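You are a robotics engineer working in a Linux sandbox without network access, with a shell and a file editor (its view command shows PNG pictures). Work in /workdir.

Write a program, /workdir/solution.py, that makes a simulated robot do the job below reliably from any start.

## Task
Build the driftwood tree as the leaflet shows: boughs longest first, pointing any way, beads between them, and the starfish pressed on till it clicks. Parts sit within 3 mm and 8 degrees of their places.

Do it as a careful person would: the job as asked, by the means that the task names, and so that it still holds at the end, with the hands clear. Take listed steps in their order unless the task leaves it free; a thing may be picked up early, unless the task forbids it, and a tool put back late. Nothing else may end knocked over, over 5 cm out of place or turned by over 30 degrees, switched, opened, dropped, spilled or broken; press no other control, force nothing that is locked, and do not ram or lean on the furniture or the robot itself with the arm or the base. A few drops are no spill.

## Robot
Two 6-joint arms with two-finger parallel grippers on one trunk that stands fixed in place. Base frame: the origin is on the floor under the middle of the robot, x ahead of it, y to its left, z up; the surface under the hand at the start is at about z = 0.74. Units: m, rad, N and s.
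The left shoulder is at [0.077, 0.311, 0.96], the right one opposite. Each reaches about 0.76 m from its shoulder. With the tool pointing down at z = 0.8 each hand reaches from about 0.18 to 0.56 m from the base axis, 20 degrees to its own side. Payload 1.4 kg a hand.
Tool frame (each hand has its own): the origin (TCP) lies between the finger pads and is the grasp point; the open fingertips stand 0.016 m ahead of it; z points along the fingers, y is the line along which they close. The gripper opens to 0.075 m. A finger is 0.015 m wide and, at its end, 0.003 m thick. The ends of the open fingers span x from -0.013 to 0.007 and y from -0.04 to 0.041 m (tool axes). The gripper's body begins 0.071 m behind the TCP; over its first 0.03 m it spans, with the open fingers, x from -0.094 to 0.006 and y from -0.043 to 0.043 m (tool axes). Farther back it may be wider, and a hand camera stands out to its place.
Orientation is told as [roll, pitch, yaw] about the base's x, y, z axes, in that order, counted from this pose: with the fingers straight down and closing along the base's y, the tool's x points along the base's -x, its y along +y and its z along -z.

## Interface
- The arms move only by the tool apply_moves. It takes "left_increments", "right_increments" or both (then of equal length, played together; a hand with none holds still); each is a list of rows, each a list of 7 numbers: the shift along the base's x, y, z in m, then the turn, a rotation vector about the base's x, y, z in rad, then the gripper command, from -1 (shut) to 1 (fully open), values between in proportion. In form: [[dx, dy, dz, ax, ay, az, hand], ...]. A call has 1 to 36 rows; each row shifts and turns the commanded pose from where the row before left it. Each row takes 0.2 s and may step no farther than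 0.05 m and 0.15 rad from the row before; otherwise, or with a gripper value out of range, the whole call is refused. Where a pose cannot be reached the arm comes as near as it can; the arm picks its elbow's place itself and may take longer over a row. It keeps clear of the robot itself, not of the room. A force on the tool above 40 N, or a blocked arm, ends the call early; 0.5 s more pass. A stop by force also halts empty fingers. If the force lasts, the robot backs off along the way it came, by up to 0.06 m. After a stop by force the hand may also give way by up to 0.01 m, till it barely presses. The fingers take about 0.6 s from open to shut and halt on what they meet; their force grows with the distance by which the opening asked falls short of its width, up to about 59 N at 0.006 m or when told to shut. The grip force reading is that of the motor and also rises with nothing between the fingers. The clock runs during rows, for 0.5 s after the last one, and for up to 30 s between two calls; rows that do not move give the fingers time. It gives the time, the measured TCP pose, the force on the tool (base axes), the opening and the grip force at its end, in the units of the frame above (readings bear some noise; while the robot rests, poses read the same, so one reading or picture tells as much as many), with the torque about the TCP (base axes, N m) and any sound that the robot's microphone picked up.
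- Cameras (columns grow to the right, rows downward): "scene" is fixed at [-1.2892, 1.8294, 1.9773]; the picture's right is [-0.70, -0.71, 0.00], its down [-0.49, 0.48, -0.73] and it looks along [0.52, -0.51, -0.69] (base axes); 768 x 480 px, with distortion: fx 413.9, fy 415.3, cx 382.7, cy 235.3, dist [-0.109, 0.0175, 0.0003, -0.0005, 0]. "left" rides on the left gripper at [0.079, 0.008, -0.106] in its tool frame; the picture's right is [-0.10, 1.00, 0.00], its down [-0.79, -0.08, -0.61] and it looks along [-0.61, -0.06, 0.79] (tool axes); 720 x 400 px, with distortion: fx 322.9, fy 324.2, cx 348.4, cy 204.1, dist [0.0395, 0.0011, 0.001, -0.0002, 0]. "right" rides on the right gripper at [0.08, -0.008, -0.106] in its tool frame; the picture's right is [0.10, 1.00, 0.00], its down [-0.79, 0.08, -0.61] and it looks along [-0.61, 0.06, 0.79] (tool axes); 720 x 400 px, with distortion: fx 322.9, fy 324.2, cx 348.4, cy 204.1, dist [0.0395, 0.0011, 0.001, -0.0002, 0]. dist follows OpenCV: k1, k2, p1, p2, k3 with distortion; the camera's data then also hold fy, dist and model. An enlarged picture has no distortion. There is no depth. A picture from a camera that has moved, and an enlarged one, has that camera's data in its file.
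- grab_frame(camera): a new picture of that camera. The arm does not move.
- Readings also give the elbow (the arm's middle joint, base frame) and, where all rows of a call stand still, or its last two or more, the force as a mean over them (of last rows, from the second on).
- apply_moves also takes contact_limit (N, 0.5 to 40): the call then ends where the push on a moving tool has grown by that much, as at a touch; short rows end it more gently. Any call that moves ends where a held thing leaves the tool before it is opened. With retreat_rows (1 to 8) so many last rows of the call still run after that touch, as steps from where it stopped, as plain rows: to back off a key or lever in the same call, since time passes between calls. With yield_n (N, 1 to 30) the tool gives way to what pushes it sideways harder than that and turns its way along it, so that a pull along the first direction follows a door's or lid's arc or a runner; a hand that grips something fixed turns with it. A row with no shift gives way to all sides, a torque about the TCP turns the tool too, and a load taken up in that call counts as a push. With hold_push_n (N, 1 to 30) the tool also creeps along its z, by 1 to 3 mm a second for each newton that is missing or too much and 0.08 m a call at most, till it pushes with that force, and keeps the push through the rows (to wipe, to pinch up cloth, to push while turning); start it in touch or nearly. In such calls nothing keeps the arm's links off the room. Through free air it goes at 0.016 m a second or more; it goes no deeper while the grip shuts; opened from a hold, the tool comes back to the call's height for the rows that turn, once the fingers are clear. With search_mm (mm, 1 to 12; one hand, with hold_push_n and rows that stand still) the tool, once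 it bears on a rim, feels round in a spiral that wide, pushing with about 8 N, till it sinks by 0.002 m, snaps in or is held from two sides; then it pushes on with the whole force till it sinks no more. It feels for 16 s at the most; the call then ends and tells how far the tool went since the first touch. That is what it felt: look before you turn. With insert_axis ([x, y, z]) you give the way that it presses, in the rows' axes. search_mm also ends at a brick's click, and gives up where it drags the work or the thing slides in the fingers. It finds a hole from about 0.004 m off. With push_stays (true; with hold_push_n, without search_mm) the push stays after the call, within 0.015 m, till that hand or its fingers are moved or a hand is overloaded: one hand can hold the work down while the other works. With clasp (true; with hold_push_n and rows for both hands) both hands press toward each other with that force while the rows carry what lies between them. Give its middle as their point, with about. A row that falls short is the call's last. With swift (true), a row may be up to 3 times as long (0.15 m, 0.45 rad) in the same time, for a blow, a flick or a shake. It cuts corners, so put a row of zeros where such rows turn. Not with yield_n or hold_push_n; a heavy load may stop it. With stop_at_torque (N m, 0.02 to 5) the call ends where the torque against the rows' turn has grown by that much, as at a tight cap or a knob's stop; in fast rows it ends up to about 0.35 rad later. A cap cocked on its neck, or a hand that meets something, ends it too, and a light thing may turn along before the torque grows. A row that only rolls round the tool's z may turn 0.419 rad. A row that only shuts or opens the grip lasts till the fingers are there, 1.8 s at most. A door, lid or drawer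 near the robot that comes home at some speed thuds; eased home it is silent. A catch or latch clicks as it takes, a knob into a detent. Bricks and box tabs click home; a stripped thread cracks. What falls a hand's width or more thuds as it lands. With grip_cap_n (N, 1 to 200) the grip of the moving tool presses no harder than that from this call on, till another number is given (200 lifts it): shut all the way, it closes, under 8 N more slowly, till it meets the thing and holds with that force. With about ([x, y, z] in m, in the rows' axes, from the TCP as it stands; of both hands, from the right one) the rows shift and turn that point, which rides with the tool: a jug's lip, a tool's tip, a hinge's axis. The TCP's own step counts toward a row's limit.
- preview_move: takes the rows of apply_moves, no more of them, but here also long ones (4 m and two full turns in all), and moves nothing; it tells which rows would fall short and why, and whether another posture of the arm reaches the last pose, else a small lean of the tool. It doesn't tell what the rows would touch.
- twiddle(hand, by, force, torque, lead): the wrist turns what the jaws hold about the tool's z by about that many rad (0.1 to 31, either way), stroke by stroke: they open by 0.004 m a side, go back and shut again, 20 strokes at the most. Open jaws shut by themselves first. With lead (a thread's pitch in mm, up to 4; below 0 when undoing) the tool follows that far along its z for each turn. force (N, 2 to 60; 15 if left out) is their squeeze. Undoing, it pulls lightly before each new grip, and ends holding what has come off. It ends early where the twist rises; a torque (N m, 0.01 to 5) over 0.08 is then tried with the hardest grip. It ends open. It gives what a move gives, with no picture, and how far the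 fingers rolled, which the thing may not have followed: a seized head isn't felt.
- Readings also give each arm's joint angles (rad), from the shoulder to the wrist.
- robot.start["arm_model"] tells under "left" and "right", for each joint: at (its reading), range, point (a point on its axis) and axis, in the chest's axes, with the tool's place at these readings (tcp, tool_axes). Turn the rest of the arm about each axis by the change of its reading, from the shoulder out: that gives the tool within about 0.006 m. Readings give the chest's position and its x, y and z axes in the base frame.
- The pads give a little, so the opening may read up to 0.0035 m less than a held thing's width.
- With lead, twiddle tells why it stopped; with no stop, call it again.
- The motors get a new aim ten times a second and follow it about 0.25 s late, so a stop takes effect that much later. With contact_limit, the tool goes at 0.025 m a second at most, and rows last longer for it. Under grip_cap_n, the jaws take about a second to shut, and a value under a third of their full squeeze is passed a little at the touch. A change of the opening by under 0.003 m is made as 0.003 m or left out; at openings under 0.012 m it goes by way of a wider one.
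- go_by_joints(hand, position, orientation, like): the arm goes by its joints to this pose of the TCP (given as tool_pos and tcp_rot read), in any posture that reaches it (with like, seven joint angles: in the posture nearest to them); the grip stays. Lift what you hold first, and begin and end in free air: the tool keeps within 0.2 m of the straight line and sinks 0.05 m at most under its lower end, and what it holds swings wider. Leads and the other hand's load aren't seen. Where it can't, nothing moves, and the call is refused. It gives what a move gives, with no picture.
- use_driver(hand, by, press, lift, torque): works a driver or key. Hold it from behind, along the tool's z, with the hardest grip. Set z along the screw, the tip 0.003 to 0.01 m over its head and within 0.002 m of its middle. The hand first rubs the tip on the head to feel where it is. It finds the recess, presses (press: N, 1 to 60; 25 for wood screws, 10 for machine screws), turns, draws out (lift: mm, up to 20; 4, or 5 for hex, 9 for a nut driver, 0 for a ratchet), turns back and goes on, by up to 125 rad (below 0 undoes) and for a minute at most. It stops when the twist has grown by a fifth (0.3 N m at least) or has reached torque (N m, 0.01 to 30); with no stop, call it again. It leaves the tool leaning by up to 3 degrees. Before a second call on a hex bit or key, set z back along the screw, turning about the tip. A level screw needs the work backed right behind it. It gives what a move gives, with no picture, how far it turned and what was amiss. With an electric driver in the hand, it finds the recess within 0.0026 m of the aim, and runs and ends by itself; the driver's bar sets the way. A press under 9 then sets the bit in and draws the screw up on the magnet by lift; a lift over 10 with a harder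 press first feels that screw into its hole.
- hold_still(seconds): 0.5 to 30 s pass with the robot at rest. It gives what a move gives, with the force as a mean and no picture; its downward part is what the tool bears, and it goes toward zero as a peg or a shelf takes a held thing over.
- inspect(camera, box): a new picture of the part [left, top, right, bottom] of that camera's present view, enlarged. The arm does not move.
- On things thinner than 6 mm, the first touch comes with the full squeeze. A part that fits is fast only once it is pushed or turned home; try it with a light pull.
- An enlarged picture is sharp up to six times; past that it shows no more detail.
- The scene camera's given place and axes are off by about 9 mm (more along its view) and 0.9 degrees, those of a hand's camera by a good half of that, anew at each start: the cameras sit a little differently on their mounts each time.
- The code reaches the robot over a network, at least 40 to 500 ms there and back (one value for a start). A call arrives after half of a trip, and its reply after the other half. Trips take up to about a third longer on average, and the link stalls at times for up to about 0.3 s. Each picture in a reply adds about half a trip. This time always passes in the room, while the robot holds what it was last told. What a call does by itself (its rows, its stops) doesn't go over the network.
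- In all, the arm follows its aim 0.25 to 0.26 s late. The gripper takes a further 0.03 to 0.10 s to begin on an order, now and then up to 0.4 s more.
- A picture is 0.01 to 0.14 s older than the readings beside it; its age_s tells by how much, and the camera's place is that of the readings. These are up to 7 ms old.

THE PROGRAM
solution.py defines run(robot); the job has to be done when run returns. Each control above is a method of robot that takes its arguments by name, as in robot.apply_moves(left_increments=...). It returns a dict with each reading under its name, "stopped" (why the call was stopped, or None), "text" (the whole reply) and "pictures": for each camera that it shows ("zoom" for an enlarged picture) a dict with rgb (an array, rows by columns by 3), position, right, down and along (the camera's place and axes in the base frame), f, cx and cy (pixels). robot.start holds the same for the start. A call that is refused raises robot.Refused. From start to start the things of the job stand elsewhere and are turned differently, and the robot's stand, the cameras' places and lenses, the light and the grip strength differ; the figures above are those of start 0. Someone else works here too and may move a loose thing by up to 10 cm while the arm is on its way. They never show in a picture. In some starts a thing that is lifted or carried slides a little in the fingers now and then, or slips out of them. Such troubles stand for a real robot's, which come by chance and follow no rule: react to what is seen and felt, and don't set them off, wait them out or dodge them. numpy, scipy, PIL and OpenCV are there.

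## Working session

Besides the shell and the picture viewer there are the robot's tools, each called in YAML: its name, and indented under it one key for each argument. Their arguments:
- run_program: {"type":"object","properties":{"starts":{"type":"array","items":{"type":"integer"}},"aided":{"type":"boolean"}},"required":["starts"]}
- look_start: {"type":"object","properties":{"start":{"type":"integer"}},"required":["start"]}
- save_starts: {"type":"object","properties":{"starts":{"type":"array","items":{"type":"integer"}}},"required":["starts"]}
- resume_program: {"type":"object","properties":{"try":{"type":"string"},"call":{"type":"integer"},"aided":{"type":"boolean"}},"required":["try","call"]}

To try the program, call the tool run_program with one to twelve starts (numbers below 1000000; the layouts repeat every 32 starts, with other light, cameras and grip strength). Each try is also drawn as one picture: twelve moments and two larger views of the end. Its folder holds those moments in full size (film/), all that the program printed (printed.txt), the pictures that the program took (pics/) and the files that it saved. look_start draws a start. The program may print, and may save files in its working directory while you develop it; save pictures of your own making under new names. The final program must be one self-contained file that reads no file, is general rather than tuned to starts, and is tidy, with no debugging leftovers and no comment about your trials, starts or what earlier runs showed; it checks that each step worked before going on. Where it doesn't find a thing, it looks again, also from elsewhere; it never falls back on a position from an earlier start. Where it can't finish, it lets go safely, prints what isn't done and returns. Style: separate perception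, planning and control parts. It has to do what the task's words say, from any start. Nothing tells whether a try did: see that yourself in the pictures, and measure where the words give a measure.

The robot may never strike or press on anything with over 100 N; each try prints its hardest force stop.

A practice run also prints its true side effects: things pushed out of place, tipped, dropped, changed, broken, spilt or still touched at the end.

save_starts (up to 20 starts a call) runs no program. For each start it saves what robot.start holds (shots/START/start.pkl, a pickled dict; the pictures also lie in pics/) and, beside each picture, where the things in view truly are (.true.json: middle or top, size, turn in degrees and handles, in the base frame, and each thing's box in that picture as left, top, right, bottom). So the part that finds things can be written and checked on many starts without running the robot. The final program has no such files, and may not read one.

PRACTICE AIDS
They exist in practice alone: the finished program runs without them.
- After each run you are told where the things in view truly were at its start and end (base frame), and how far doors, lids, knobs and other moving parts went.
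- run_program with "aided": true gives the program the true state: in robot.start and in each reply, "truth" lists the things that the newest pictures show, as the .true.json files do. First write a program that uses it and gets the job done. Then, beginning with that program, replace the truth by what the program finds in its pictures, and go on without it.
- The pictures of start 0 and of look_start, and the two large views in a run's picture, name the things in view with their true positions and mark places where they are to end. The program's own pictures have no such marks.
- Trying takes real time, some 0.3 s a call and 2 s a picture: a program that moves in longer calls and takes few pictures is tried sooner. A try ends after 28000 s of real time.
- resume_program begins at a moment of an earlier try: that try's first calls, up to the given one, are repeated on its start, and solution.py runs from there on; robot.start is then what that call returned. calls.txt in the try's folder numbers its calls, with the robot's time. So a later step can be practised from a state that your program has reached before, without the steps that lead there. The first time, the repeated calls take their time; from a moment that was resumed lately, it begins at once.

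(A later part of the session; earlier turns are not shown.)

View /workdir/pics/m1.png

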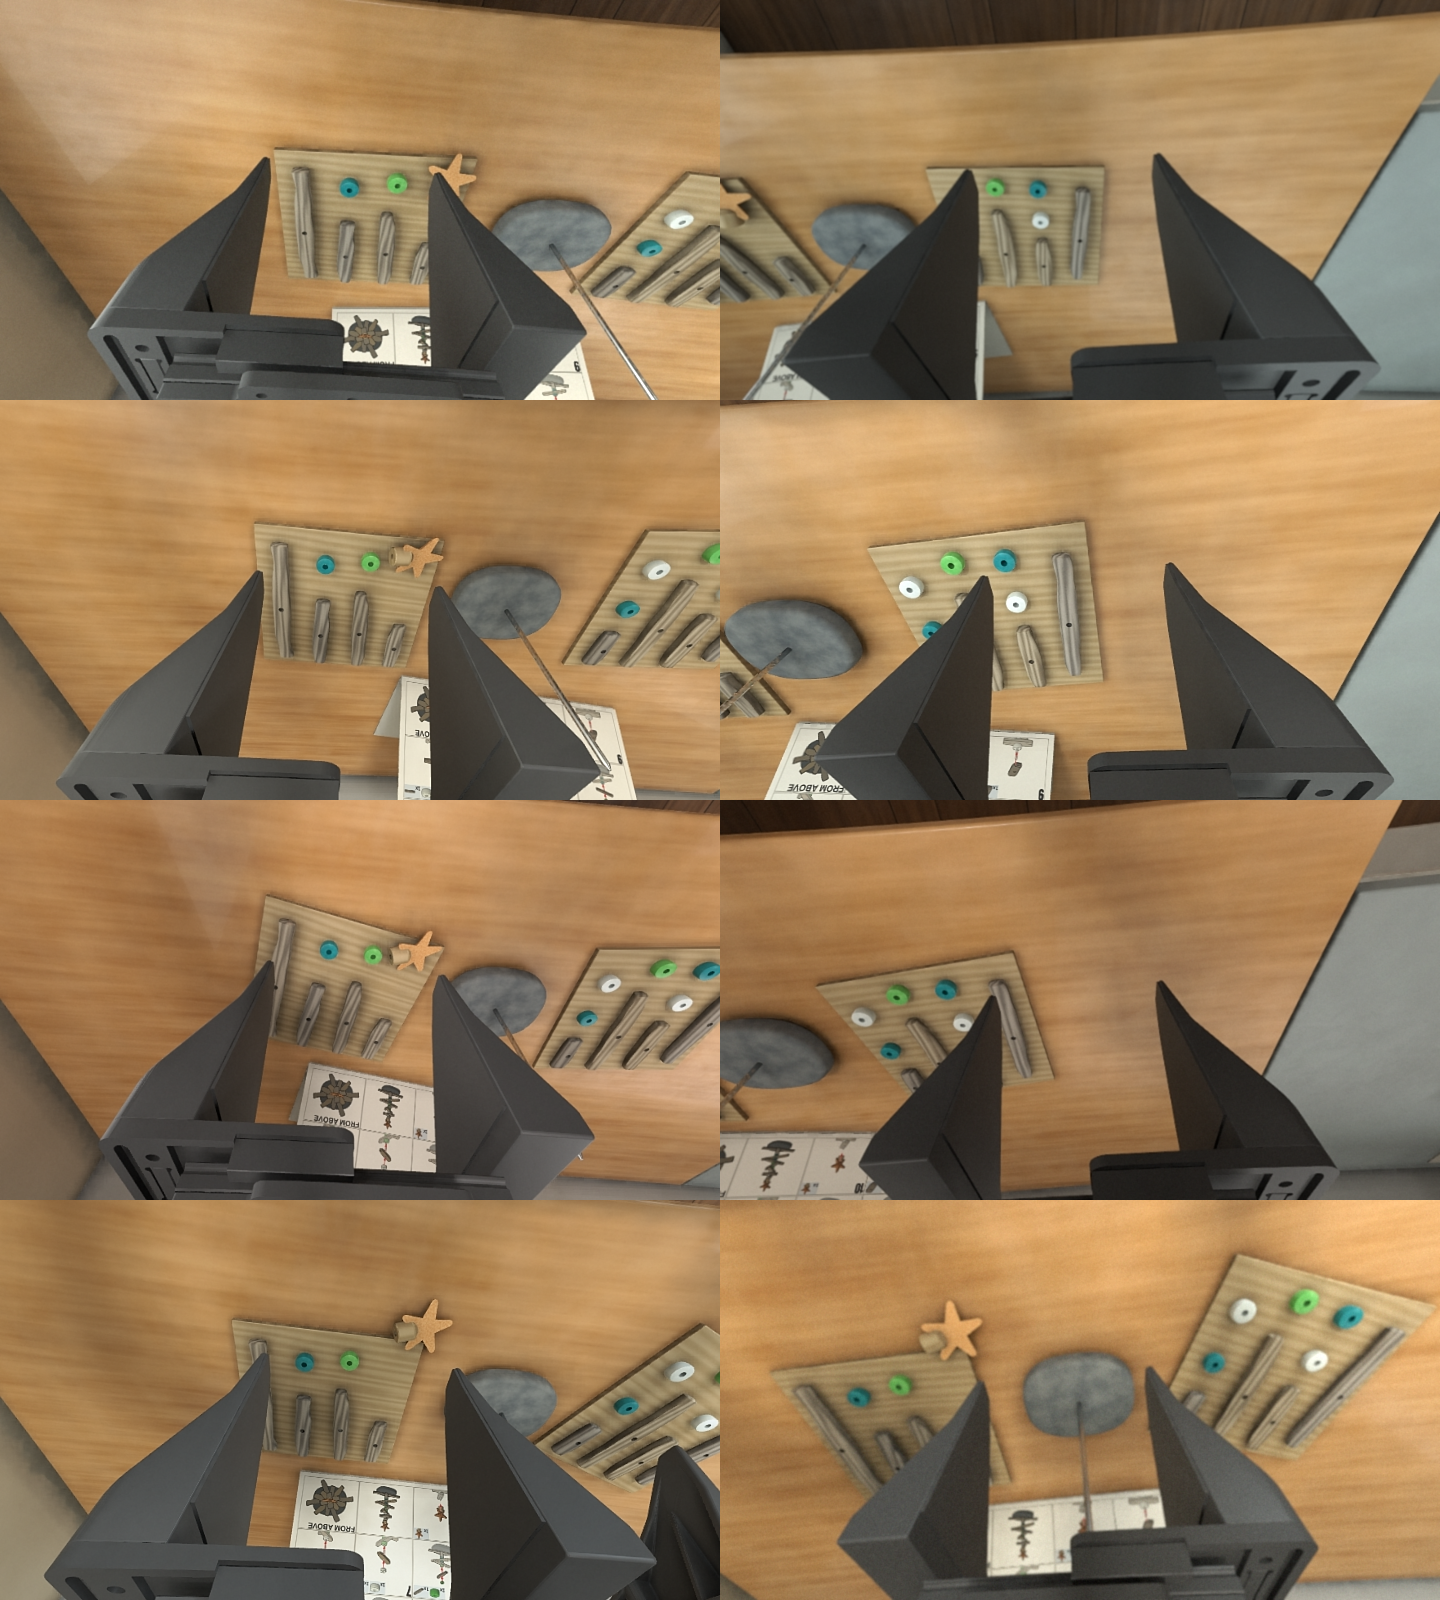

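```bash
cd /workdir; cat > solution.py <<'EOF'
import numpy as np, time
from scipy.spatial.transform import Rotation as Rot
def run(robot):
    print(robot.start.get('truth'))
    r=robot.apply_moves(right_increments=[[0.01,0.01,0.015,0,-0.1,0,1]]*8)
    print(r['text']); print(list(r['pictures']), [k for k in r])
    r=robot.apply_moves(right_increments=[[0.015,0.01,0.0,0,-0.05,0,1]]*8)
    print(r['text'])
    r=robot.apply_moves(right_increments=[[0.0,0.0,0.0,0,0,0,-1]]*4)
    print(r['text'])
    r=robot.grab_frame(camera='right')
    print(r['text'])
    r=robot.inspect(camera='right',box=[300,50,720,400])
    print(r['text'], {k:(v if k!='rgb' else v.shape) for k,v in r['pictures']['zoom'].items()})
    r=robot.inspect(camera='scene',box=[300,40,430,140])
    print(r['text'], {k:(v if k!='rgb' else v.shape) for k,v in r['pictures']['zoom'].items()})
    r=robot.hold_still(seconds=0.5)
    print(r['text'])
    r=robot.preview_move(right_increments=[[0.5,0.0,0.0,0,0,0,-1]])
    print(r)
EOF
```

```text
(no output)
```

run_program:
  starts: [0]
  aided: true

```text
start 0: the program ran to its end; ended at 9 s after 8 calls; force stops 0; side effects: none; picture: runs/003_start0/film.png
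truly, at the start (base frame, m): driftwood bough middle [0.532, -0.185, 0.755], turned 5.0 degrees; teal glass bead middle [0.513, 0.291, 0.754], turned -92.0 degrees; driftwood bough middle [0.524, 0.464, 0.755], turned -4.0 degrees; teal glass bead middle [0.454, -0.132, 0.754], turned -87.0 degrees; driftwood bough middle [0.547, 0.348, 0.755], turned -1.0 degrees; teal glass bead middle [0.432, 0.41, 0.754], turned -92.0 degrees; driftwood bough middle [0.562, -0.068, 0.755], turned 5.0 degrees; green glass bead middle [0.441, -0.075, 0.754], turned -87.0 degrees; driftwood bough middle [0.574, -0.125, 0.755], turned 1.0 degrees; green glass bead middle [0.426, 0.352, 0.754], turned -92.0 degrees; driftwood bough middle [0.577, 0.404, 0.755], turned -1.0 degrees; white glass bead middle [0.487, 0.408, 0.754], turned -92.0 degrees; driftwood bough middle [0.585, -0.009, 0.755], turned 5.0 degrees; white glass bead middle [0.459, 0.289, 0.754], turned -12.0 degrees; driftwood bough middle [0.59, 0.288, 0.755], turned -4.0 degrees; starfish topper middle [0.43, -0.014, 0.756], turned -100.0 degrees
truly, at the end (base frame, m): driftwood bough middle [0.532, -0.185, 0.755], turned 5.0 degrees; teal glass bead middle [0.513, 0.291, 0.754], turned -92.0 degrees; driftwood bough middle [0.524, 0.464, 0.755], turned -4.0 degrees; driftwood bough middle [0.547, 0.348, 0.755], turned -1.0 degrees; teal glass bead middle [0.432, 0.41, 0.754], turned -92.0 degrees; driftwood bough middle [0.562, -0.068, 0.755], turned 5.0 degrees; green glass bead middle [0.441, -0.075, 0.754], turned -87.0 degrees; driftwood bough middle [0.574, -0.125, 0.755], turned 1.0 degrees; green glass bead middle [0.426, 0.352, 0.754], turned -92.0 degrees; driftwood bough middle [0.577, 0.404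, 0.755], turned -1.0 degrees; white glass bead middle [0.487, 0.408, 0.754], turned -92.0 degrees; driftwood bough middle [0.585, -0.009, 0.755], turned 5.0 degrees; white glass bead middle [0.459, 0.289, 0.754], turned -12.0 degrees; driftwood bough middle [0.59, 0.288, 0.755], turned -4.0 degrees; starfish topper middle [0.43, -0.014, 0.756], turned -100.0 degrees; stone tree stand middle [0.508, 0.145, 0.862], turned -90.0 degrees
w 1 (row 1: the arm is stretched; short by 0.372 m and 0.0 rad; no clear posture reaches the last pose from here)', 'truth': [{'name': 'driftwood bough', 'centre': [0.532, -0.185, 0.755], 'size': [0.2, 0.027, 0.014], 'yaw': 5.0, 'tilt': 0, 'foot_top_z': [0.748, 0.762]}, {'name': 'teal glass bead', 'centre': [0.513, 0.291, 0.754], 'size': [0.024, 0.024, 0.012], 'yaw': -92.0, 'tilt': 0, 'foot_top_z': [0.748, 0.76]}, {'name': 'driftwood bough', 'centre': [0.524, 0.464, 0.755], 'size': [0.181, 0.025, 0.014], 'yaw': -4.0, 'tilt': 0, 'foot_top_z': [0.748, 0.762]}, {'name': 'driftwood bough', 'centre': [0.547, 0.348, 0.755], 'size': [0.162, 0.024, 0.014], 'yaw': -1.0, 'tilt': 0, 'foot_top_z': [0.748, 0.762]}, {'name': 'teal glass bead', 'centre': [0.432, 0.41, 0.754], 'size': [0.024, 0.024, 0.012], 'yaw': -92.0, 'tilt': 0, 'foot_top_z': [0.748, 0.76]}, {'name': 'driftwood bough', 'centre': [0.562, -0.068, 0.755], 'size': [0.143, 0.026, 0.014], 'yaw': 5.0, 'tilt': 0, 'foot_top_z': [0.748, 0.762]}, {'name': 'green glass bead', 'centre': [0.441, -0.075, 0.754], 'size': [0.024, 0.024, 0.012], 'yaw': -87.0, 'tilt': 0, 'foot_top_z': [0.748, 0.76]}, {'name': 'driftwood bough', 'centre': [0.574, -0.125, 0.755], 'size': [0.124, 0.025, 0.014], 'yaw': 1.0, 'tilt': 0, 'foot_top_z': [0.748, 0.762]}, {'name': 'green glass bead', 'centre': [0.426, 0.352, 0.754],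 'size': [0.024, 0.024, 0.012], 'yaw': -92.0, 'tilt': 0, 'foot_top_z': [0.748, 0.76]}, {'name': 'driftwood bough', 'centre': [0.577, 0.404, 0.755], 'size': [0.105, 0.024, 0.014], 'yaw': -1.0, 'tilt': 0, 'foot_top_z': [0.748, 0.762]}, {'name': 'white glass bead', 'centre': [0.487, 0.408, 0.754], 'size': [0.024, 0.024, 0.012], 'yaw': -92.0, 'tilt': 0, 'foot_top_z': [0.748, 0.76]}, {'name': 'driftwood bough', 'centre': [0.585, -0.009, 0.755], 'size': [0.086, 0.026, 0.014], 'yaw': 5.0, 'tilt': 0, 'foot_top_z': [0.748, 0.762]}, {'name': 'white glass bead', 'centre': [0.459, 0.289, 0.754], 'size': [0.024, 0.024, 0.012], 'yaw': -12.0, 'tilt': 0, 'foot_top_z': [0.748, 0.76]}, {'name': 'driftwood bough', 'centre': [0.59, 0.288, 0.755], 'size': [0.067, 0.025, 0.014], 'yaw': -4.0, 'tilt': 0, 'foot_top_z': [0.748, 0.762]}, {'name': 'starfish topper', 'centre': [0.43, -0.014, 0.756], 'size': [0.065, 0.024, 0.071], 'yaw': -100.0, 'tilt': 105, 'foot_top_z': [0.73, 0.781]}, {'name': 'stone tree stand', 'centre': [0.508, 0.145, 0.862], 'size': [0.144, 0.118, 0.245], 'yaw': -90.0, 'tilt': 0, 'foot_top_z': [0.74, 0.985]}], 'pictures': {}}
```

```bash
cd /workdir; ls -R runs/003_start0; cat runs/003_start0/calls.txt; tail -n +2 runs/003_start0/printed.txt | cut -c1-420 | head -60;  tail -n +2 runs/003_start0/printed.txt | cut -c1-700 | tail -28
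```

```text
runs/003_start0:
calls.txt
film
film.png
pics
printed.txt
solution.py

runs/003_start0/film:
00_0s.png
01_0s.png
02_0s.png
03_7s.png
04_7s.png
05_7s.png
06_7s.png
07_7s.png
08_7s.png
09_9s.png
10_9s.png
11_9s.png

runs/003_start0/pics:
000_left.json
000_left.png
000_right.json
000_right.png
000_scene.json
000_scene.png
005_right.json
005_right.png
006_zoom.json
006_zoom.png
007_zoom.json
007_zoom.png
1 2.2 s apply_moves
2 4.5 s apply_moves
3 6.5 s apply_moves
4 6.7 s grab_frame
5 6.9 s inspect
6 7.2 s inspect
7 8.4 s hold_still
8 8.5 s preview_move
clock: 2.2
left_tool_pos: [0.2565, 0.4659, 1.0219]
left_tcp_rot: [0.012, -0.002, 0.0]
left_contact_force: [0.0, -0.1, 0.9]
left_torque: [0.02, 0.0, -0.02]
left_gripper_width: 0.075
left_gripper_force: 0.1
left_joint angles: [-0.599, 0.08, 0.0, 1.576, 1.478, 1.581, -0.599]
left_elbow: [0.094, 0.3229, 1.223]
right_tool_pos: [0.3805, -0.0693, 1.0863]
right_tcp_rot: [0.0, -0.789, -0.002]
right_contact_force: [-0.9, -1.9, -1.8]
right_torque: [0.04, -0.01, 0.01]
right_gripper_width: 0.075
right_gripper_force: 0.0
right_joint angles: [0.78, 0.089, 0.0, 1.431, 1.0, 2.094, 0.611]
right_elbow: [0.091, -0.2691, 1.2231]
right joints allow a turn about the tool's z of: [1.396, -2.793]
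chest position: [-0.0, -0.0, 0.96]
chest axes: [[1.0, 0.0, 0.0], [0.0, 1.0, 0.0], [0.0, 0.0, 1.0]]
[] ['stopped', 'text', 'clock', 'left_tool_pos', 'left_tcp_rot', 'left_contact_force', 'left_torque', 'left_gripper_width', 'left_gripper_force', 'left_joint angles', 'left_elbow', 'right_tool_pos', 'right_tcp_rot', 'right_contact_force', 'right_torque', 'right_gripper_width', 'right_gripper_force', 'right_joint angles', 'right_elbow', "right joints allow a turn about the tool's z of", 'chest position', 'chest axes',
clock: 4.5
left_tool_pos: [0.2566, 0.4658, 1.0219]
left_tcp_rot: [0.012, -0.002, 0.0]
left_contact_force: [0.7, 0.1, -0.2]
left_torque: [0.04, 0.02, 0.03]
left_gripper_width: 0.075
left_gripper_force: 0.1
left_joint angles: [-0.599, 0.08, 0.0, 1.576, 1.478, 1.581, -0.599]
left_elbow: [0.094, 0.3229, 1.223]
right_tool_pos: [0.4977, 0.0123, 1.0879]
right_tcp_rot: [0.01, -1.189, -0.01]
right_contact_force: [-0.2, -1.9, -1.1]
right_torque: [0.0, 0.02, 0.02]
right_gripper_width: 0.075
right_gripper_force: 0.0
right_joint angles: [0.805, 0.379, 0.0, 1.342, 0.375, 2.302, 0.374]
right_elbow: [0.141, -0.2151, 1.205]
right joints allow a turn about the tool's z of: [1.571, -2.443]
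chest position: [-0.0, -0.0, 0.96]
chest axes: [[1.0, 0.0, 0.0], [0.0, 1.0, 0.0], [0.0, 0.0, 1.0]]
clock: 6.5
left_tool_pos: [0.2566, 0.4658, 1.0219]
left_tcp_rot: [0.012, -0.002, 0.0]
left_contact_force: [0.3, 0.1, 1.2]
left_mean force: [-0.15, 0.06, -0.11]
left_torque: [0.02, -0.01, -0.02]
left_gripper_width: 0.075
left_gripper_force: 0.0
left_joint angles: [-0.599, 0.08, 0.0, 1.576, 1.478, 1.581, -0.599]
left_elbow: [0.094, 0.3229, 1.223]
right_tool_pos: [0.4983, 0.0129, 1.0898]
right_tcp_rot: [0.014, -1.195, -0.014]
right_contact_force: [-0.3, -0.7, 0.4]
right_mean force: [-0.26, -0.22, 0.12]
right_torque: [-0.02, 0.01, 0.03]
right_gripper_width: 0.0
right_gripper_force: 45.5
right_joint angles: [0.806, 0.379, 0.0, 1.342, 0.368, 2.306, 0.37]
right_elbow: [0.141, -0.2151, 1.205]
right joints allow a turn about the tool's z of: [1.571, -2.443]
chest position: [-0.0, -0.0, 0.96]
chest axes: [[1.0, 0.0, 0.0], [0.0, 1.0, 0.0], [0.0, 0.0, 1.0]]
taken
1.16 times; it has an f, cx and cy of its own {'position': array([0.3689, 0.0053, 1.054 ]), 'right': array([-0.0336,  0.9957, -0.086 ]), 'down': array([-0.2802,  0.0732,  0.9571]), 'along': array([0.9594, 0.0563, 0.2765]), 'f': 374.1, 'cx': 297.9, 'cy': 176.2, 'age_s': 0.046, 'rgb': (399, 720, 3)}
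4.57 times; it has an f, cx and cy of its own {'position': array([-1.2892,  1.8294,  1.9773]), 'right': array([-0.7002, -0.7139,  0.    ]), 'down': array([-0.4907,  0.4813, -0.7263]), 'along': array([ 0.5186, -0.5086, -0.6874]), 'f': 1893.3, 'cx': 467.3, 'cy': 916.9, 'age_s': 0.033, 'rgb': (480, 768, 3)}
clock: 8.4
left_tool_pos: [0.2566, 0.4658, 1.0219]
left_tcp_rot: [0.012, -0.002, 0.0]
left_contact_force: [0.5, 0.3, 0.0]
left_mean force: [0.08, -0.03, -0.13]
left_torque: [-0.02, 0.01, 0.0]
left_gripper_width: 0.075
left_gripper_force: 0.1
left_joint angles: [-0.599, 0.08, 0.0, 1.576, 1.478, 1.581, -0.599]
left_elbow: [0.094, 0.3229, 1.223]
right_tool_pos: [0.4983, 0.0129, 1.0898]
right_tcp_rot: [0.014, -1.195, -0.014]
right_contact_force: [-0.7, -1.2, -0.4]
right_mean force: [-0.19, -0.37, 0.06]
right_torque: [0.01, 0.05, -0.05]
right_gripper_width: 0.0
right_gripper_force: 45.1
right_joint angles: [0.806, 0.379, 0.0, 1.342, 0.368, 2.306, 0.37]
right_elbow: [0.141, -0.2151, 1.205]
chest position: [-0.0, -0.0, 0.96]
chest axes: [[1.0, 0.0, 0.0], [0.0, 1.0, 0.0], [0.0, 0.0, 1.0]]
{'stopped': None, 'text': 'right hand would fall short: row 1 (row 1: the arm is stretched; short by 0.372 m and 0.0 rad; no clear posture reaches the last pose from here)', 'right hand would fall short': 'row 1 (row 1: the arm is stretched; short by 0.372 m and 0.0 rad; no clear posture reaches the last pose from here)', 'truth': [{'name': 'driftwood bough', 'centre': [0.532, -0.185, 0.755], 'size': [0.2, 0.027, 0.014], 'yaw': 5.0, 'tilt': 0, 'foot_top_z': [0.748, 0.762]}, {'name': 'teal glass bead', 'centre': [0.513, 0.291, 0.754], 'size': [0.024, 0.024, 0.012], 'yaw': -92.0, 'tilt': 0, 'foot_top_z': [0.748, 0.76]}, {'name': 'driftwood bough', 'centre': [0.524, 0.464, 0.755], 'size': [0.18
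```

View /workdir/runs/003_start0/film.png

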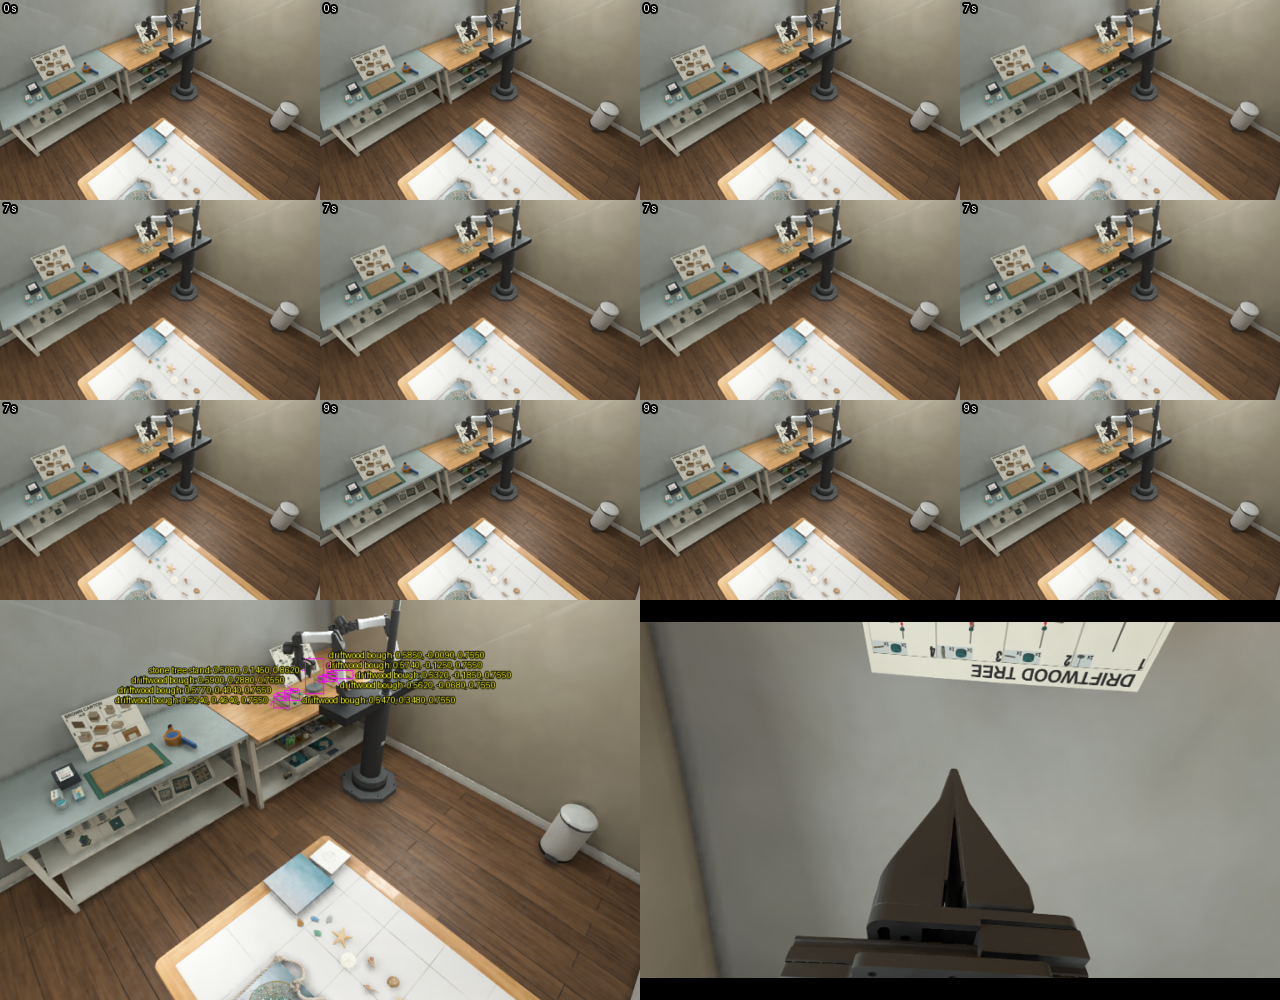

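View /workdir/runs/003_start0/pics/005_right.png

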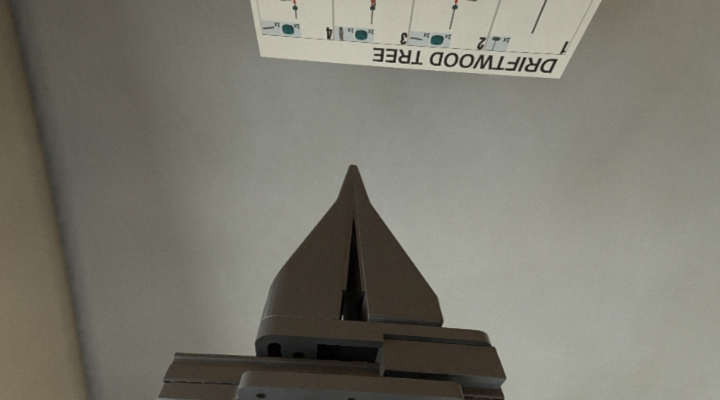

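View /workdir/runs/003_start0/pics/007_zoom.png

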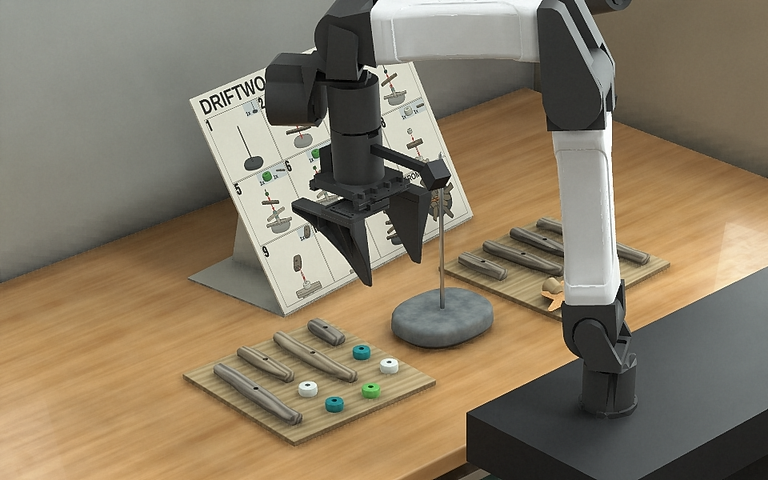

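```bash
cd /workdir; cat > solution.py <<'EOF'
import numpy as np, time
from scipy.spatial.transform import Rotation as Rot
def run(robot):
    r=robot.apply_moves(right_increments=[[0.01,0.01,0.012,0,-0.06,0,1]]*8)
    r=robot.apply_moves(right_increments=[[0.025,0.019,-0.004,0,0,0,1]]*8)
    print(r['text'])
    r=robot.grab_frame(camera='right')
    for b in ([180,20,540,220],[220,40,380,130],[340,40,500,130],[220,110,380,200],[340,110,500,200]):
        r=robot.inspect(camera='right',box=b)
    r=robot.apply_moves(left_increments=[[0.0,0.0,0.0,0,0,0,1]]*1)
    r=robot.inspect(camera='scene',box=[325,45,400,105])
EOF
```

```text
(no output)
```

run_program:
  starts: [0]

```text
start 0: the program ran to its end; ended at 6 s after 10 calls; force stops 0; side effects: none; picture: runs/004_start0/film.png
truly, at the start (base frame, m): driftwood bough middle [0.532, -0.185, 0.755], turned 5.0 degrees; teal glass bead middle [0.513, 0.291, 0.754], turned -92.0 degrees; driftwood bough middle [0.524, 0.464, 0.755], turned -4.0 degrees; teal glass bead middle [0.454, -0.132, 0.754], turned -87.0 degrees; driftwood bough middle [0.547, 0.348, 0.755], turned -1.0 degrees; teal glass bead middle [0.432, 0.41, 0.754], turned -92.0 degrees; driftwood bough middle [0.562, -0.068, 0.755], turned 5.0 degrees; green glass bead middle [0.441, -0.075, 0.754], turned -87.0 degrees; driftwood bough middle [0.574, -0.125, 0.755], turned 1.0 degrees; green glass bead middle [0.426, 0.352, 0.754], turned -92.0 degrees; driftwood bough middle [0.577, 0.404, 0.755], turned -1.0 degrees; white glass bead middle [0.487, 0.408, 0.754], turned -92.0 degrees; driftwood bough middle [0.585, -0.009, 0.755], turned 5.0 degrees; white glass bead middle [0.459, 0.289, 0.754], turned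 -12.0 degrees; driftwood bough middle [0.59, 0.288, 0.755], turned -4.0 degrees; starfish topper middle [0.43, -0.014, 0.756], turned -100.0 degrees
truly, at the end (base frame, m): driftwood bough middle [0.532, -0.185, 0.755], turned 5.0 degrees; teal glass bead middle [0.513, 0.291, 0.754], turned -92.0 degrees; driftwood bough middle [0.524, 0.464, 0.755], turned -4.0 degrees; driftwood bough middle [0.547, 0.348, 0.755], turned -1.0 degrees; teal glass bead middle [0.432, 0.41, 0.754], turned -92.0 degrees; driftwood bough middle [0.562, -0.068, 0.755], turned 5.0 degrees; green glass bead middle [0.441, -0.075, 0.754], turned -87.0 degrees; driftwood bough middle [0.574, -0.125, 0.755], turned 1.0 degrees; green glass bead middle [0.426, 0.352, 0.754], turned -92.0 degrees; driftwood bough middle [0.577, 0.404, 0.755], turned -1.0 degrees; white glass bead middle [0.487, 0.408, 0.754], turned -92.0 degrees; driftwood bough middle [0.585, -0.009, 0.755], turned 5.0 degrees; driftwood bough middle [0.59, 0.288, 0.755], turned -4.0 degrees; starfish topper middle [0.43, -0.014, 0.756], turned -100.0 degrees; right driftwood board middle [0.528, -0.099, 0.744], turned -87.0 degrees; stone tree stand middle [0.508, 0.145, 0.862], turned -90.0 degrees
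clock: 3.5
left_tool_pos: [0.2566, 0.4658, 1.0219]
left_tcp_rot: [0.012, -0.002, 0.0]
left_contact_force: [0.7, 0.1, -0.2]
left_torque: [0.04, 0.02, 0.03]
left_gripper_width: 0.075
left_gripper_force: 0.1
left_joint angles: [-0.599, 0.08, 0.0, 1.576, 1.478, 1.581, -0.599]
left_elbow: [0.094, 0.3229, 1.223]
right_tool_pos: [0.4388, -0.0207, 1.0534]
right_tcp_rot: [0.0, -0.473, 0.0]
right_contact_force: [1.7, 0.3, 0.8]
right_torque: [-0.01, 0.03, 0.01]
right_gripper_width: 0.075
right_gripper_force: 0.0
right_joint angles: [0.684, 0.792, 0.0, 0.407, 1.566, 1.862, 0.628]
right_elbow: [0.221, -0.1691, 1.145]
right hand out of reach, approached as far as the arm can: row 3 (row 3: joint 4 at its end (1 is at the shoulder); short by 0.018 m and 0.0 rad)
right joints allow a turn about the tool's z of: [1.396, 0.0]
chest position: [-0.0, -0.0, 0.96]
chest axes: [[1.0, 0.0, 0.0], [0.0, 1.0, 0.0], [0.0, 0.0, 1.0]]
```

```bash
cd /workdir/runs/004_start0/pics; ls; python3 -c "
import cv2,numpy as np,glob
f=sorted(glob.glob('*right.png'))[-1]
z=sorted(glob.glob('*zoom.png'))
a=cv2.imread(f)[::-1,::-1]; b=cv2.imread(z[-1])
o=np.zeros((480,720+768,3),np.uint8); o[:400,:720]=a; o[:b.shape[0],720:720+b.shape[1]]=b
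cv2.imwrite('/workdir/pics/a.png',o)
"
```

```text
000_left.json
000_left.png
000_right.json
000_right.png
000_scene.json
000_scene.png
003_right.json
003_right.png
004_zoom.json
004_zoom.png
005_zoom.json
005_zoom.png
006_zoom.json
006_zoom.png
007_zoom.json
007_zoom.png
008_zoom.json
008_zoom.png
011_zoom.json
011_zoom.png
```

View /workdir/pics/a.png

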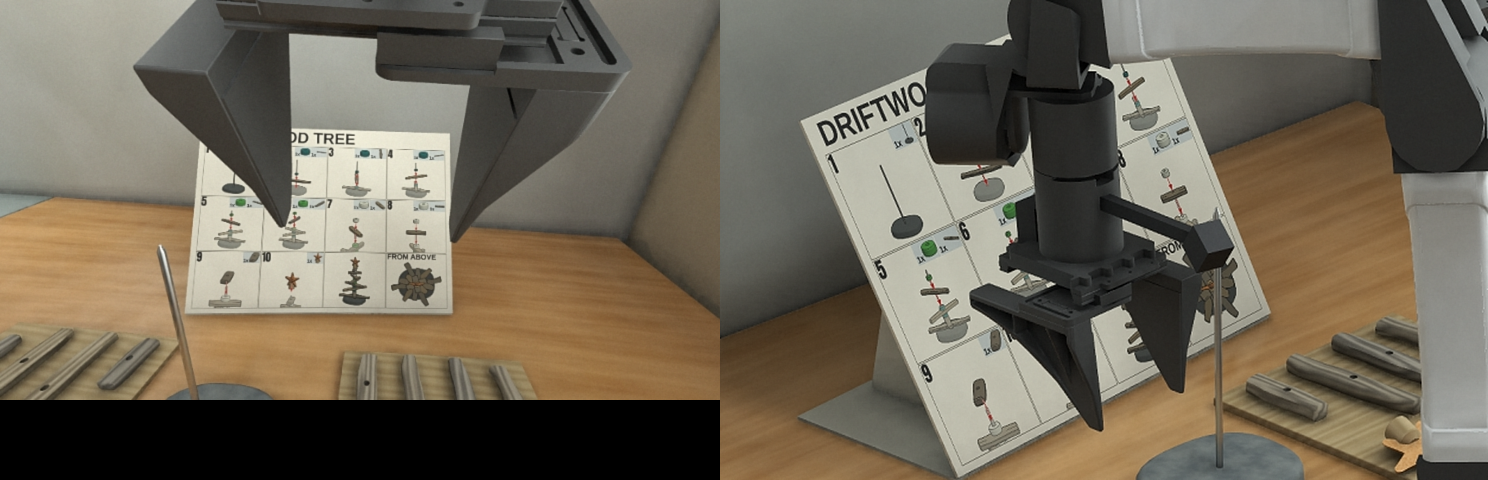

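```bash
cd /workdir; cat > solution.py <<'EOF'
import numpy as np, time
from scipy.spatial.transform import Rotation as Rot
def run(robot):
    r=robot.apply_moves(right_increments=[[0.01,0.01,0.012,0,-0.1,0,-1]]*8)
    r=robot.apply_moves(right_increments=[[0.015,0.012,-0.004,0,0,0,-1]]*8)
    print(r['text'])
    r=robot.grab_frame(camera='right')
    for b in ([220,0,580,200],[250,0,410,90],[390,0,550,90],[250,60,410,150],[390,60,550,150],[250,110,410,200],[390,110,550,200]):
        r=robot.inspect(camera='right',box=b)
EOF
```

```text
(no output)
```

run_program:
  starts: [0]

```text
start 0: the program ran to its end; ended at 6 s after 10 calls; force stops 0; side effects: none; picture: runs/005_start0/film.png
truly, at the start (base frame, m): driftwood bough middle [0.532, -0.185, 0.755], turned 5.0 degrees; teal glass bead middle [0.513, 0.291, 0.754], turned -92.0 degrees; driftwood bough middle [0.524, 0.464, 0.755], turned -4.0 degrees; teal glass bead middle [0.454, -0.132, 0.754], turned -87.0 degrees; driftwood bough middle [0.547, 0.348, 0.755], turned -1.0 degrees; teal glass bead middle [0.432, 0.41, 0.754], turned -92.0 degrees; driftwood bough middle [0.562, -0.068, 0.755], turned 5.0 degrees; green glass bead middle [0.441, -0.075, 0.754], turned -87.0 degrees; driftwood bough middle [0.574, -0.125, 0.755], turned 1.0 degrees; green glass bead middle [0.426, 0.352, 0.754], turned -92.0 degrees; driftwood bough middle [0.577, 0.404, 0.755], turned -1.0 degrees; white glass bead middle [0.487, 0.408, 0.754], turned -92.0 degrees; driftwood bough middle [0.585, -0.009, 0.755], turned 5.0 degrees; white glass bead middle [0.459, 0.289, 0.754], turned -12.0 degrees; driftwood bough middle [0.59, 0.288, 0.755], turned -4.0 degrees; starfish topper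 middle [0.43, -0.014, 0.756], turned -100.0 degrees
truly, at the end (base frame, m): driftwood bough middle [0.532, -0.185, 0.755], turned 5.0 degrees; driftwood bough middle [0.524, 0.464, 0.755], turned -4.0 degrees; driftwood bough middle [0.547, 0.348, 0.755], turned -1.0 degrees; teal glass bead middle [0.432, 0.41, 0.754], turned -92.0 degrees; driftwood bough middle [0.562, -0.068, 0.755], turned 5.0 degrees; green glass bead middle [0.441, -0.075, 0.754], turned -87.0 degrees; driftwood bough middle [0.574, -0.125, 0.755], turned 1.0 degrees; green glass bead middle [0.426, 0.352, 0.754], turned -92.0 degrees; driftwood bough middle [0.577, 0.404, 0.755], turned -1.0 degrees; white glass bead middle [0.487, 0.408, 0.754], turned -92.0 degrees; driftwood bough middle [0.585, -0.009, 0.755], turned 5.0 degrees; driftwood bough middle [0.59, 0.288, 0.755], turned -4.0 degrees; starfish topper middle [0.43, -0.014, 0.756], turned -100.0 degrees; stone tree stand middle [0.508, 0.145, 0.862], turned -90.0 degrees; right driftwood board middle [0.528, -0.099, 0.744], turned -87.0 degrees; driftwood tree leaflet middle [0.805, 0.085, 0.873], turned -83.0 degrees
clock: 4.5
left_tool_pos: [0.2566, 0.4658, 1.0219]
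left_tcp_rot: [0.012, -0.002, 0.0]
left_contact_force: [0.7, 0.1, -0.2]
left_torque: [0.04, 0.02, 0.03]
left_gripper_width: 0.075
left_gripper_force: 0.1
left_joint angles: [-0.599, 0.08, 0.0, 1.576, 1.478, 1.581, -0.599]
left_elbow: [0.094, 0.3229, 1.223]
right_tool_pos: [0.4975, 0.0297, 1.0337]
right_tcp_rot: [0.01, -0.798, -0.014]
right_contact_force: [-1.3, -2.7, -1.8]
right_torque: [0.01, 0.0, 0.01]
right_gripper_width: 0.0
right_gripper_force: 44.7
right_joint angles: [0.756, 0.742, 0.0, 0.723, 1.037, 2.084, 0.592]
right_elbow: [0.204, -0.1641, 1.155]
right joints allow a turn about the tool's z of: [1.396, -2.618]
chest position: [-0.0, -0.0, 0.96]
chest axes: [[1.0, 0.0, 0.0], [0.0, 1.0, 0.0], [0.0, 0.0, 1.0]]
```

```bash
cd /workdir/runs/005_start0/pics; python3 -c "
import cv2,numpy as np,glob
z=sorted(glob.glob('*zoom.png'))
a=[cv2.imread(f)[::-1,::-1][:398] for f in z]
cv2.imwrite('/workdir/pics/a.png',np.vstack([np.hstack([a[6],a[5]]),np.hstack([a[4],a[3]]),np.hstack([a[2],a[1]])]))
"
```

```text
(no output)
```

View /workdir/pics/a.png

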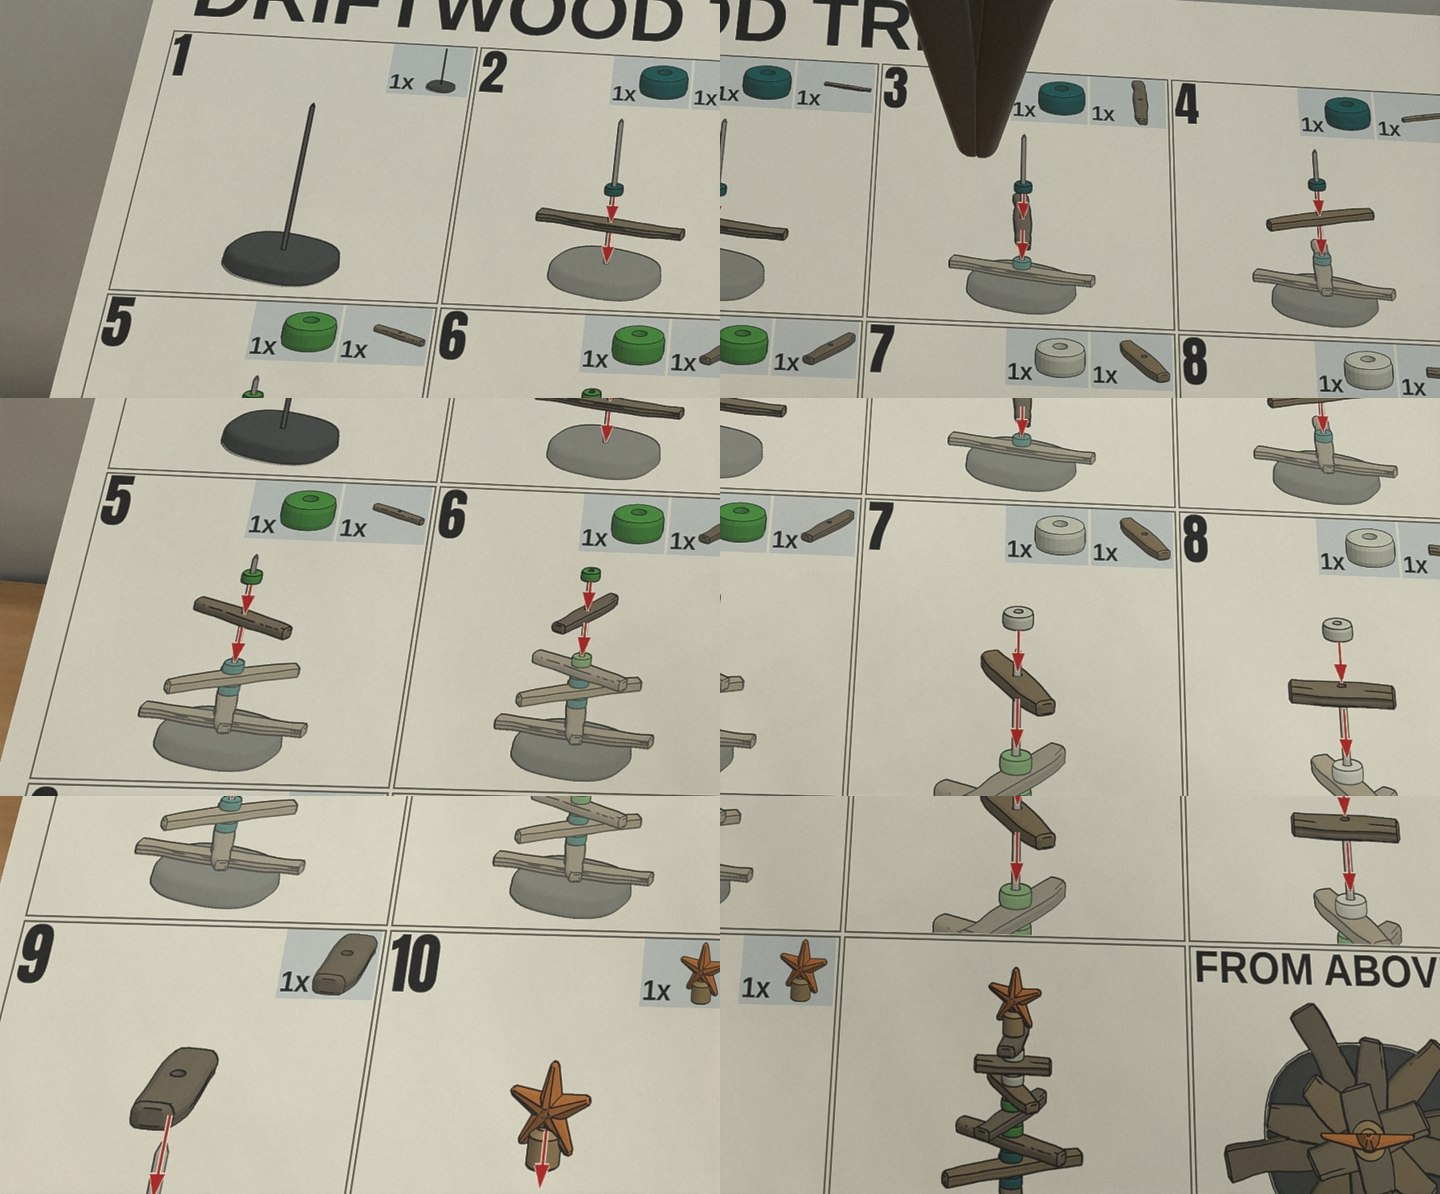

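```bash
mkdir -p /workdir/dev; cd /workdir/dev; cat > kin.py <<'EOF'
import numpy as np, pickle
from scipy.spatial.transform import Rotation as Rot
from scipy.optimize import least_squares
R0=np.diag([-1.,1,-1])
class Arm:
    def __init__(s,m,chest):
        k=[0,1,3,4,5,6]
        s.q0=np.array(m['at'])[k]; s.rng=np.array(m['range'])[k]; s.pt=np.array(m['point'])[k]+chest
        s.ax=np.array(m['axis'])[k]; s.ax/=np.linalg.norm(s.ax,axis=1)[:,None]
        s.p=np.array(m['tcp'])+chest; s.R=Rot.from_matrix(np.array(m['tool_axes']).T).as_matrix()
    def fk(s,q):
        p,R=s.p,s.R
        Ms=Rot.from_rotvec(s.ax*(np.asarray(q)-s.q0)[:,None]).as_matrix()
        for i in range(5,-1,-1):
            p=Ms[i]@(p-s.pt[i])+s.pt[i]; R=Ms[i]@R
        return p,R
    def ik(s,p,R,q=None):
        if q is None: q=s.q0
        def f(q):
            a,B=s.fk(q); return np.r_[a-p,0.2*Rot.from_matrix(B@R.T).as_rotvec()]
        r=least_squares(f,np.clip(q,s.rng[:,0]+1e-3,s.rng[:,1]-1e-3),bounds=(s.rng[:,0],s.rng[:,1]),max_nfev=40)
        return r.x,np.linalg.norm(r.fun)
def ori(heading,theta):
    return Rot.from_euler('z',heading).as_matrix()@Rot.from_euler('y',-theta).as_matrix()@R0
def arms(s=0):
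    d=pickle.load(open(f'/workdir/shots/{s}/start.pkl','rb'))
    return {h:Arm(d['arm_model'][h],np.array(d['chest position'])) for h in('left','right')}
if __name__=='__main__':
    A=arms()
    for r in (0.3,0.4,0.45,0.5,0.55,0.6,0.65,0.7,0.75):
        out=[]
        for z in (0.755,0.8,0.9,1.0,1.03):
            ok=[t for t in range(-20,95,5) if A['right'].ik(np.array([0.06+r,-0.3,z]),ori(0,np.radians(t)),[0,1,1,0.5,1.57,0])[1]<5e-4]
            out.append('z%.2f:%s..%s'%(z,ok[0],ok[-1]) if ok else 'z%.2f:none'%z)
        print(r,out)
EOF
python3 kin.py
cat > pnp0.py <<'EOF'
import json,pickle,numpy as np,cv2
from scipy.spatial.transform import Rotation as Rot
from scipy.optimize import least_squares
import itertools
for s in range(12):
  d=pickle.load(open(f'/workdir/shots/{s}/start.pkl','rb'))
  for h in('left','right'):
    p=d['pictures'][h]; T=json.load(open(f'/workdir/shots/{s}/pics/000_{h}.true.json'))['things']
    Rc=np.c_[p['right'],p['down'],p['along']]; K=np.array([[p['f'],0,p['cx']],[0,p['fy'],p['cy']],[0,0,1]])
    items=[]
    for t in T:
        if 'box' in t and t['tilt']==0 and 0<t['box'][0] and t['box'][2]<720:
            c=np.array(list(itertools.product([-.5,.5],repeat=3)))*t['size']@Rot.from_euler('z',t['yaw'],degrees=True).as_matrix().T+t['centre']
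            items.append((c,np.array(t['box'])))
    def f(x):
        R=Rot.from_rotvec(x[:3]).as_matrix()@Rc; o=[]
        for c,b in items:
            u=cv2.projectPoints((c-p['position']-x[3:])@R,np.zeros(3),np.zeros(3),K,p['dist'])[0][:,0]
            o+=list(np.r_[u.min(0),u.max(0)]-b)
        return np.array(o)
    r=least_squares(f,np.zeros(6),loss='soft_l1')
    print(s,h,len(items),'rot',np.degrees(r.x[:3]).round(1),'pos',(r.x[3:]*1e3).round(1),'rms',np.median(abs(r.fun)).round(2),'f',p['f'],p['dist'][0])
EOF
python3 pnp0.py
```

```text
0.3 ['z0.76:-20..55', 'z0.80:-20..60', 'z0.90:-20..70', 'z1.00:-5..90', 'z1.03:5..90']
0.4 ['z0.76:-20..65', 'z0.80:-15..70', 'z0.90:-5..85', 'z1.00:10..90', 'z1.03:15..90']
0.45 ['z0.76:-10..70', 'z0.80:-5..75', 'z0.90:0..85', 'z1.00:15..90', 'z1.03:20..90']
0.5 ['z0.76:5..75', 'z0.80:5..80', 'z0.90:10..90', 'z1.00:25..90', 'z1.03:30..90']
0.55 ['z0.76:15..85', 'z0.80:20..85', 'z0.90:25..90', 'z1.00:35..90', 'z1.03:40..90']
0.6 ['z0.76:30..90', 'z0.80:30..90', 'z0.90:35..90', 'z1.00:45..90', 'z1.03:50..90']
0.65 ['z0.76:40..90', 'z0.80:40..90', 'z0.90:45..90', 'z1.00:55..90', 'z1.03:60..90']
0.7 ['z0.76:55..90', 'z0.80:55..90', 'z0.90:60..90', 'z1.00:65..90', 'z1.03:70..90']
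0.75 ['z0.76:80..90', 'z0.80:75..90', 'z0.90:75..90', 'z1.00:80..90', 'z1.03:85..90']
0 left 8 rot [-0.1  1.6  3.1] pos [  2.6 -11.4  10.2] rms 0.47 f 322.9 0.0395
0 right 9 rot [-1.6 -1.4 -0.4] pos [-10.6  10.1  16.9] rms 1.31 f 322.9 0.0395
1 left 8 rot [0.1 3.8 1.8] pos [  3.2 -22.6  18.3] rms 1.51 f 322.9 0.0395
1 right 11 rot [-1.2  1.2 -2. ] pos [-5.7 10.9 13.7] rms 1.06 f 322.9 0.0395
2 left 8 rot [ 5.9 -3.4  4.8] pos [-51.7 -40.1  24.2] rms 2.55 f 322.9 0.0395
2 right 13 rot [-1.5 -0.4 -0.9] pos [-12.8  12.1  24.9] rms 0.97 f 322.9 0.0395
3 left 15 rot [ 2.2  2.9 -1. ] pos [-4.4  5.3 13.3] rms 2.53 f 322.9 0.0395
3 right 12 rot [-1.8 -3.5  1.3] pos [-4.4  3.3 -7.1] rms 1.38 f 322.9 0.0395
4 left 13 rot [ 1.1  2.2 -0.1] pos [5.3 5.4 4.5] rms 2.98 f 322.9 0.0395
4 right 9 rot [-1.  -1.6 -0.3] pos [-10.6   7.7   9.5] rms 1.5 f 322.9 0.0395
5 left 8 rot [ 1.2 -2.7  3.7] pos [-21.3 -13.4   2.5] rms 1.83 f 322.9 0.0395
5 right 9 rot [-0.2 -1.1 -2.9] pos [-5.3  1.8 12.6] rms 1.07 f 322.9 0.0395
6 left 8 rot [ 3.3 -5.1  2.1] pos [-28.6  -1.3  -3.2] rms 1.16 f 322.9 0.0395
6 right 8 rot [-2.   4.5 -3.3] pos [11.7  0.1  5.2] rms 0.91 f 322.9 0.0395
7 left 9 rot [ 2.2 -2.1  2.7] pos [-12.4 -18.3  -0.7] rms 1.07 f 322.9 0.0395
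7 right 9 rot [-0.3 -2.6  0.4] pos [1.7 7.6 4.4] rms 1.28 f 322.9 0.0395
8 left 8 rot [2.6 3.2 1.2] pos [  2.4 -19.6  19.6] rms 0.97 f 322.9 0.0395
8 right 7 rot [ 1.6  6.9 -4.2] pos [11.   7.9 34.3] rms 0.83 f 322.9 0.0395
9 left 14 rot [0.6 0.6 1. ] pos [ 0.5 -4.7  9. ] rms 2.05 f 322.9 0.0395
9 right 6 rot [-1.8 -0.3  1.5] pos [-17.2 -16.3  31.4] rms 0.85 f 322.9 0.0395
10 left 7 rot [ 2.3 -2.9  1.8] pos [-21.   -4.7   8.5] rms 1.06 f 322.9 0.0395
10 right 10 rot [-3.4 -1.   1.3] pos [-12.4   5.9  11.6] rms 1.31 f 322.9 0.0395
11 left 13 rot [-2.8  2.4 -0.2] pos [11.3  7.9  9.6] rms 1.8 f 322.9 0.0395
11 right 8 rot [-3.1  1.3  2. ] pos [ 4.   3.1 10.1] rms 1.6 f 322.9 0.0395
```

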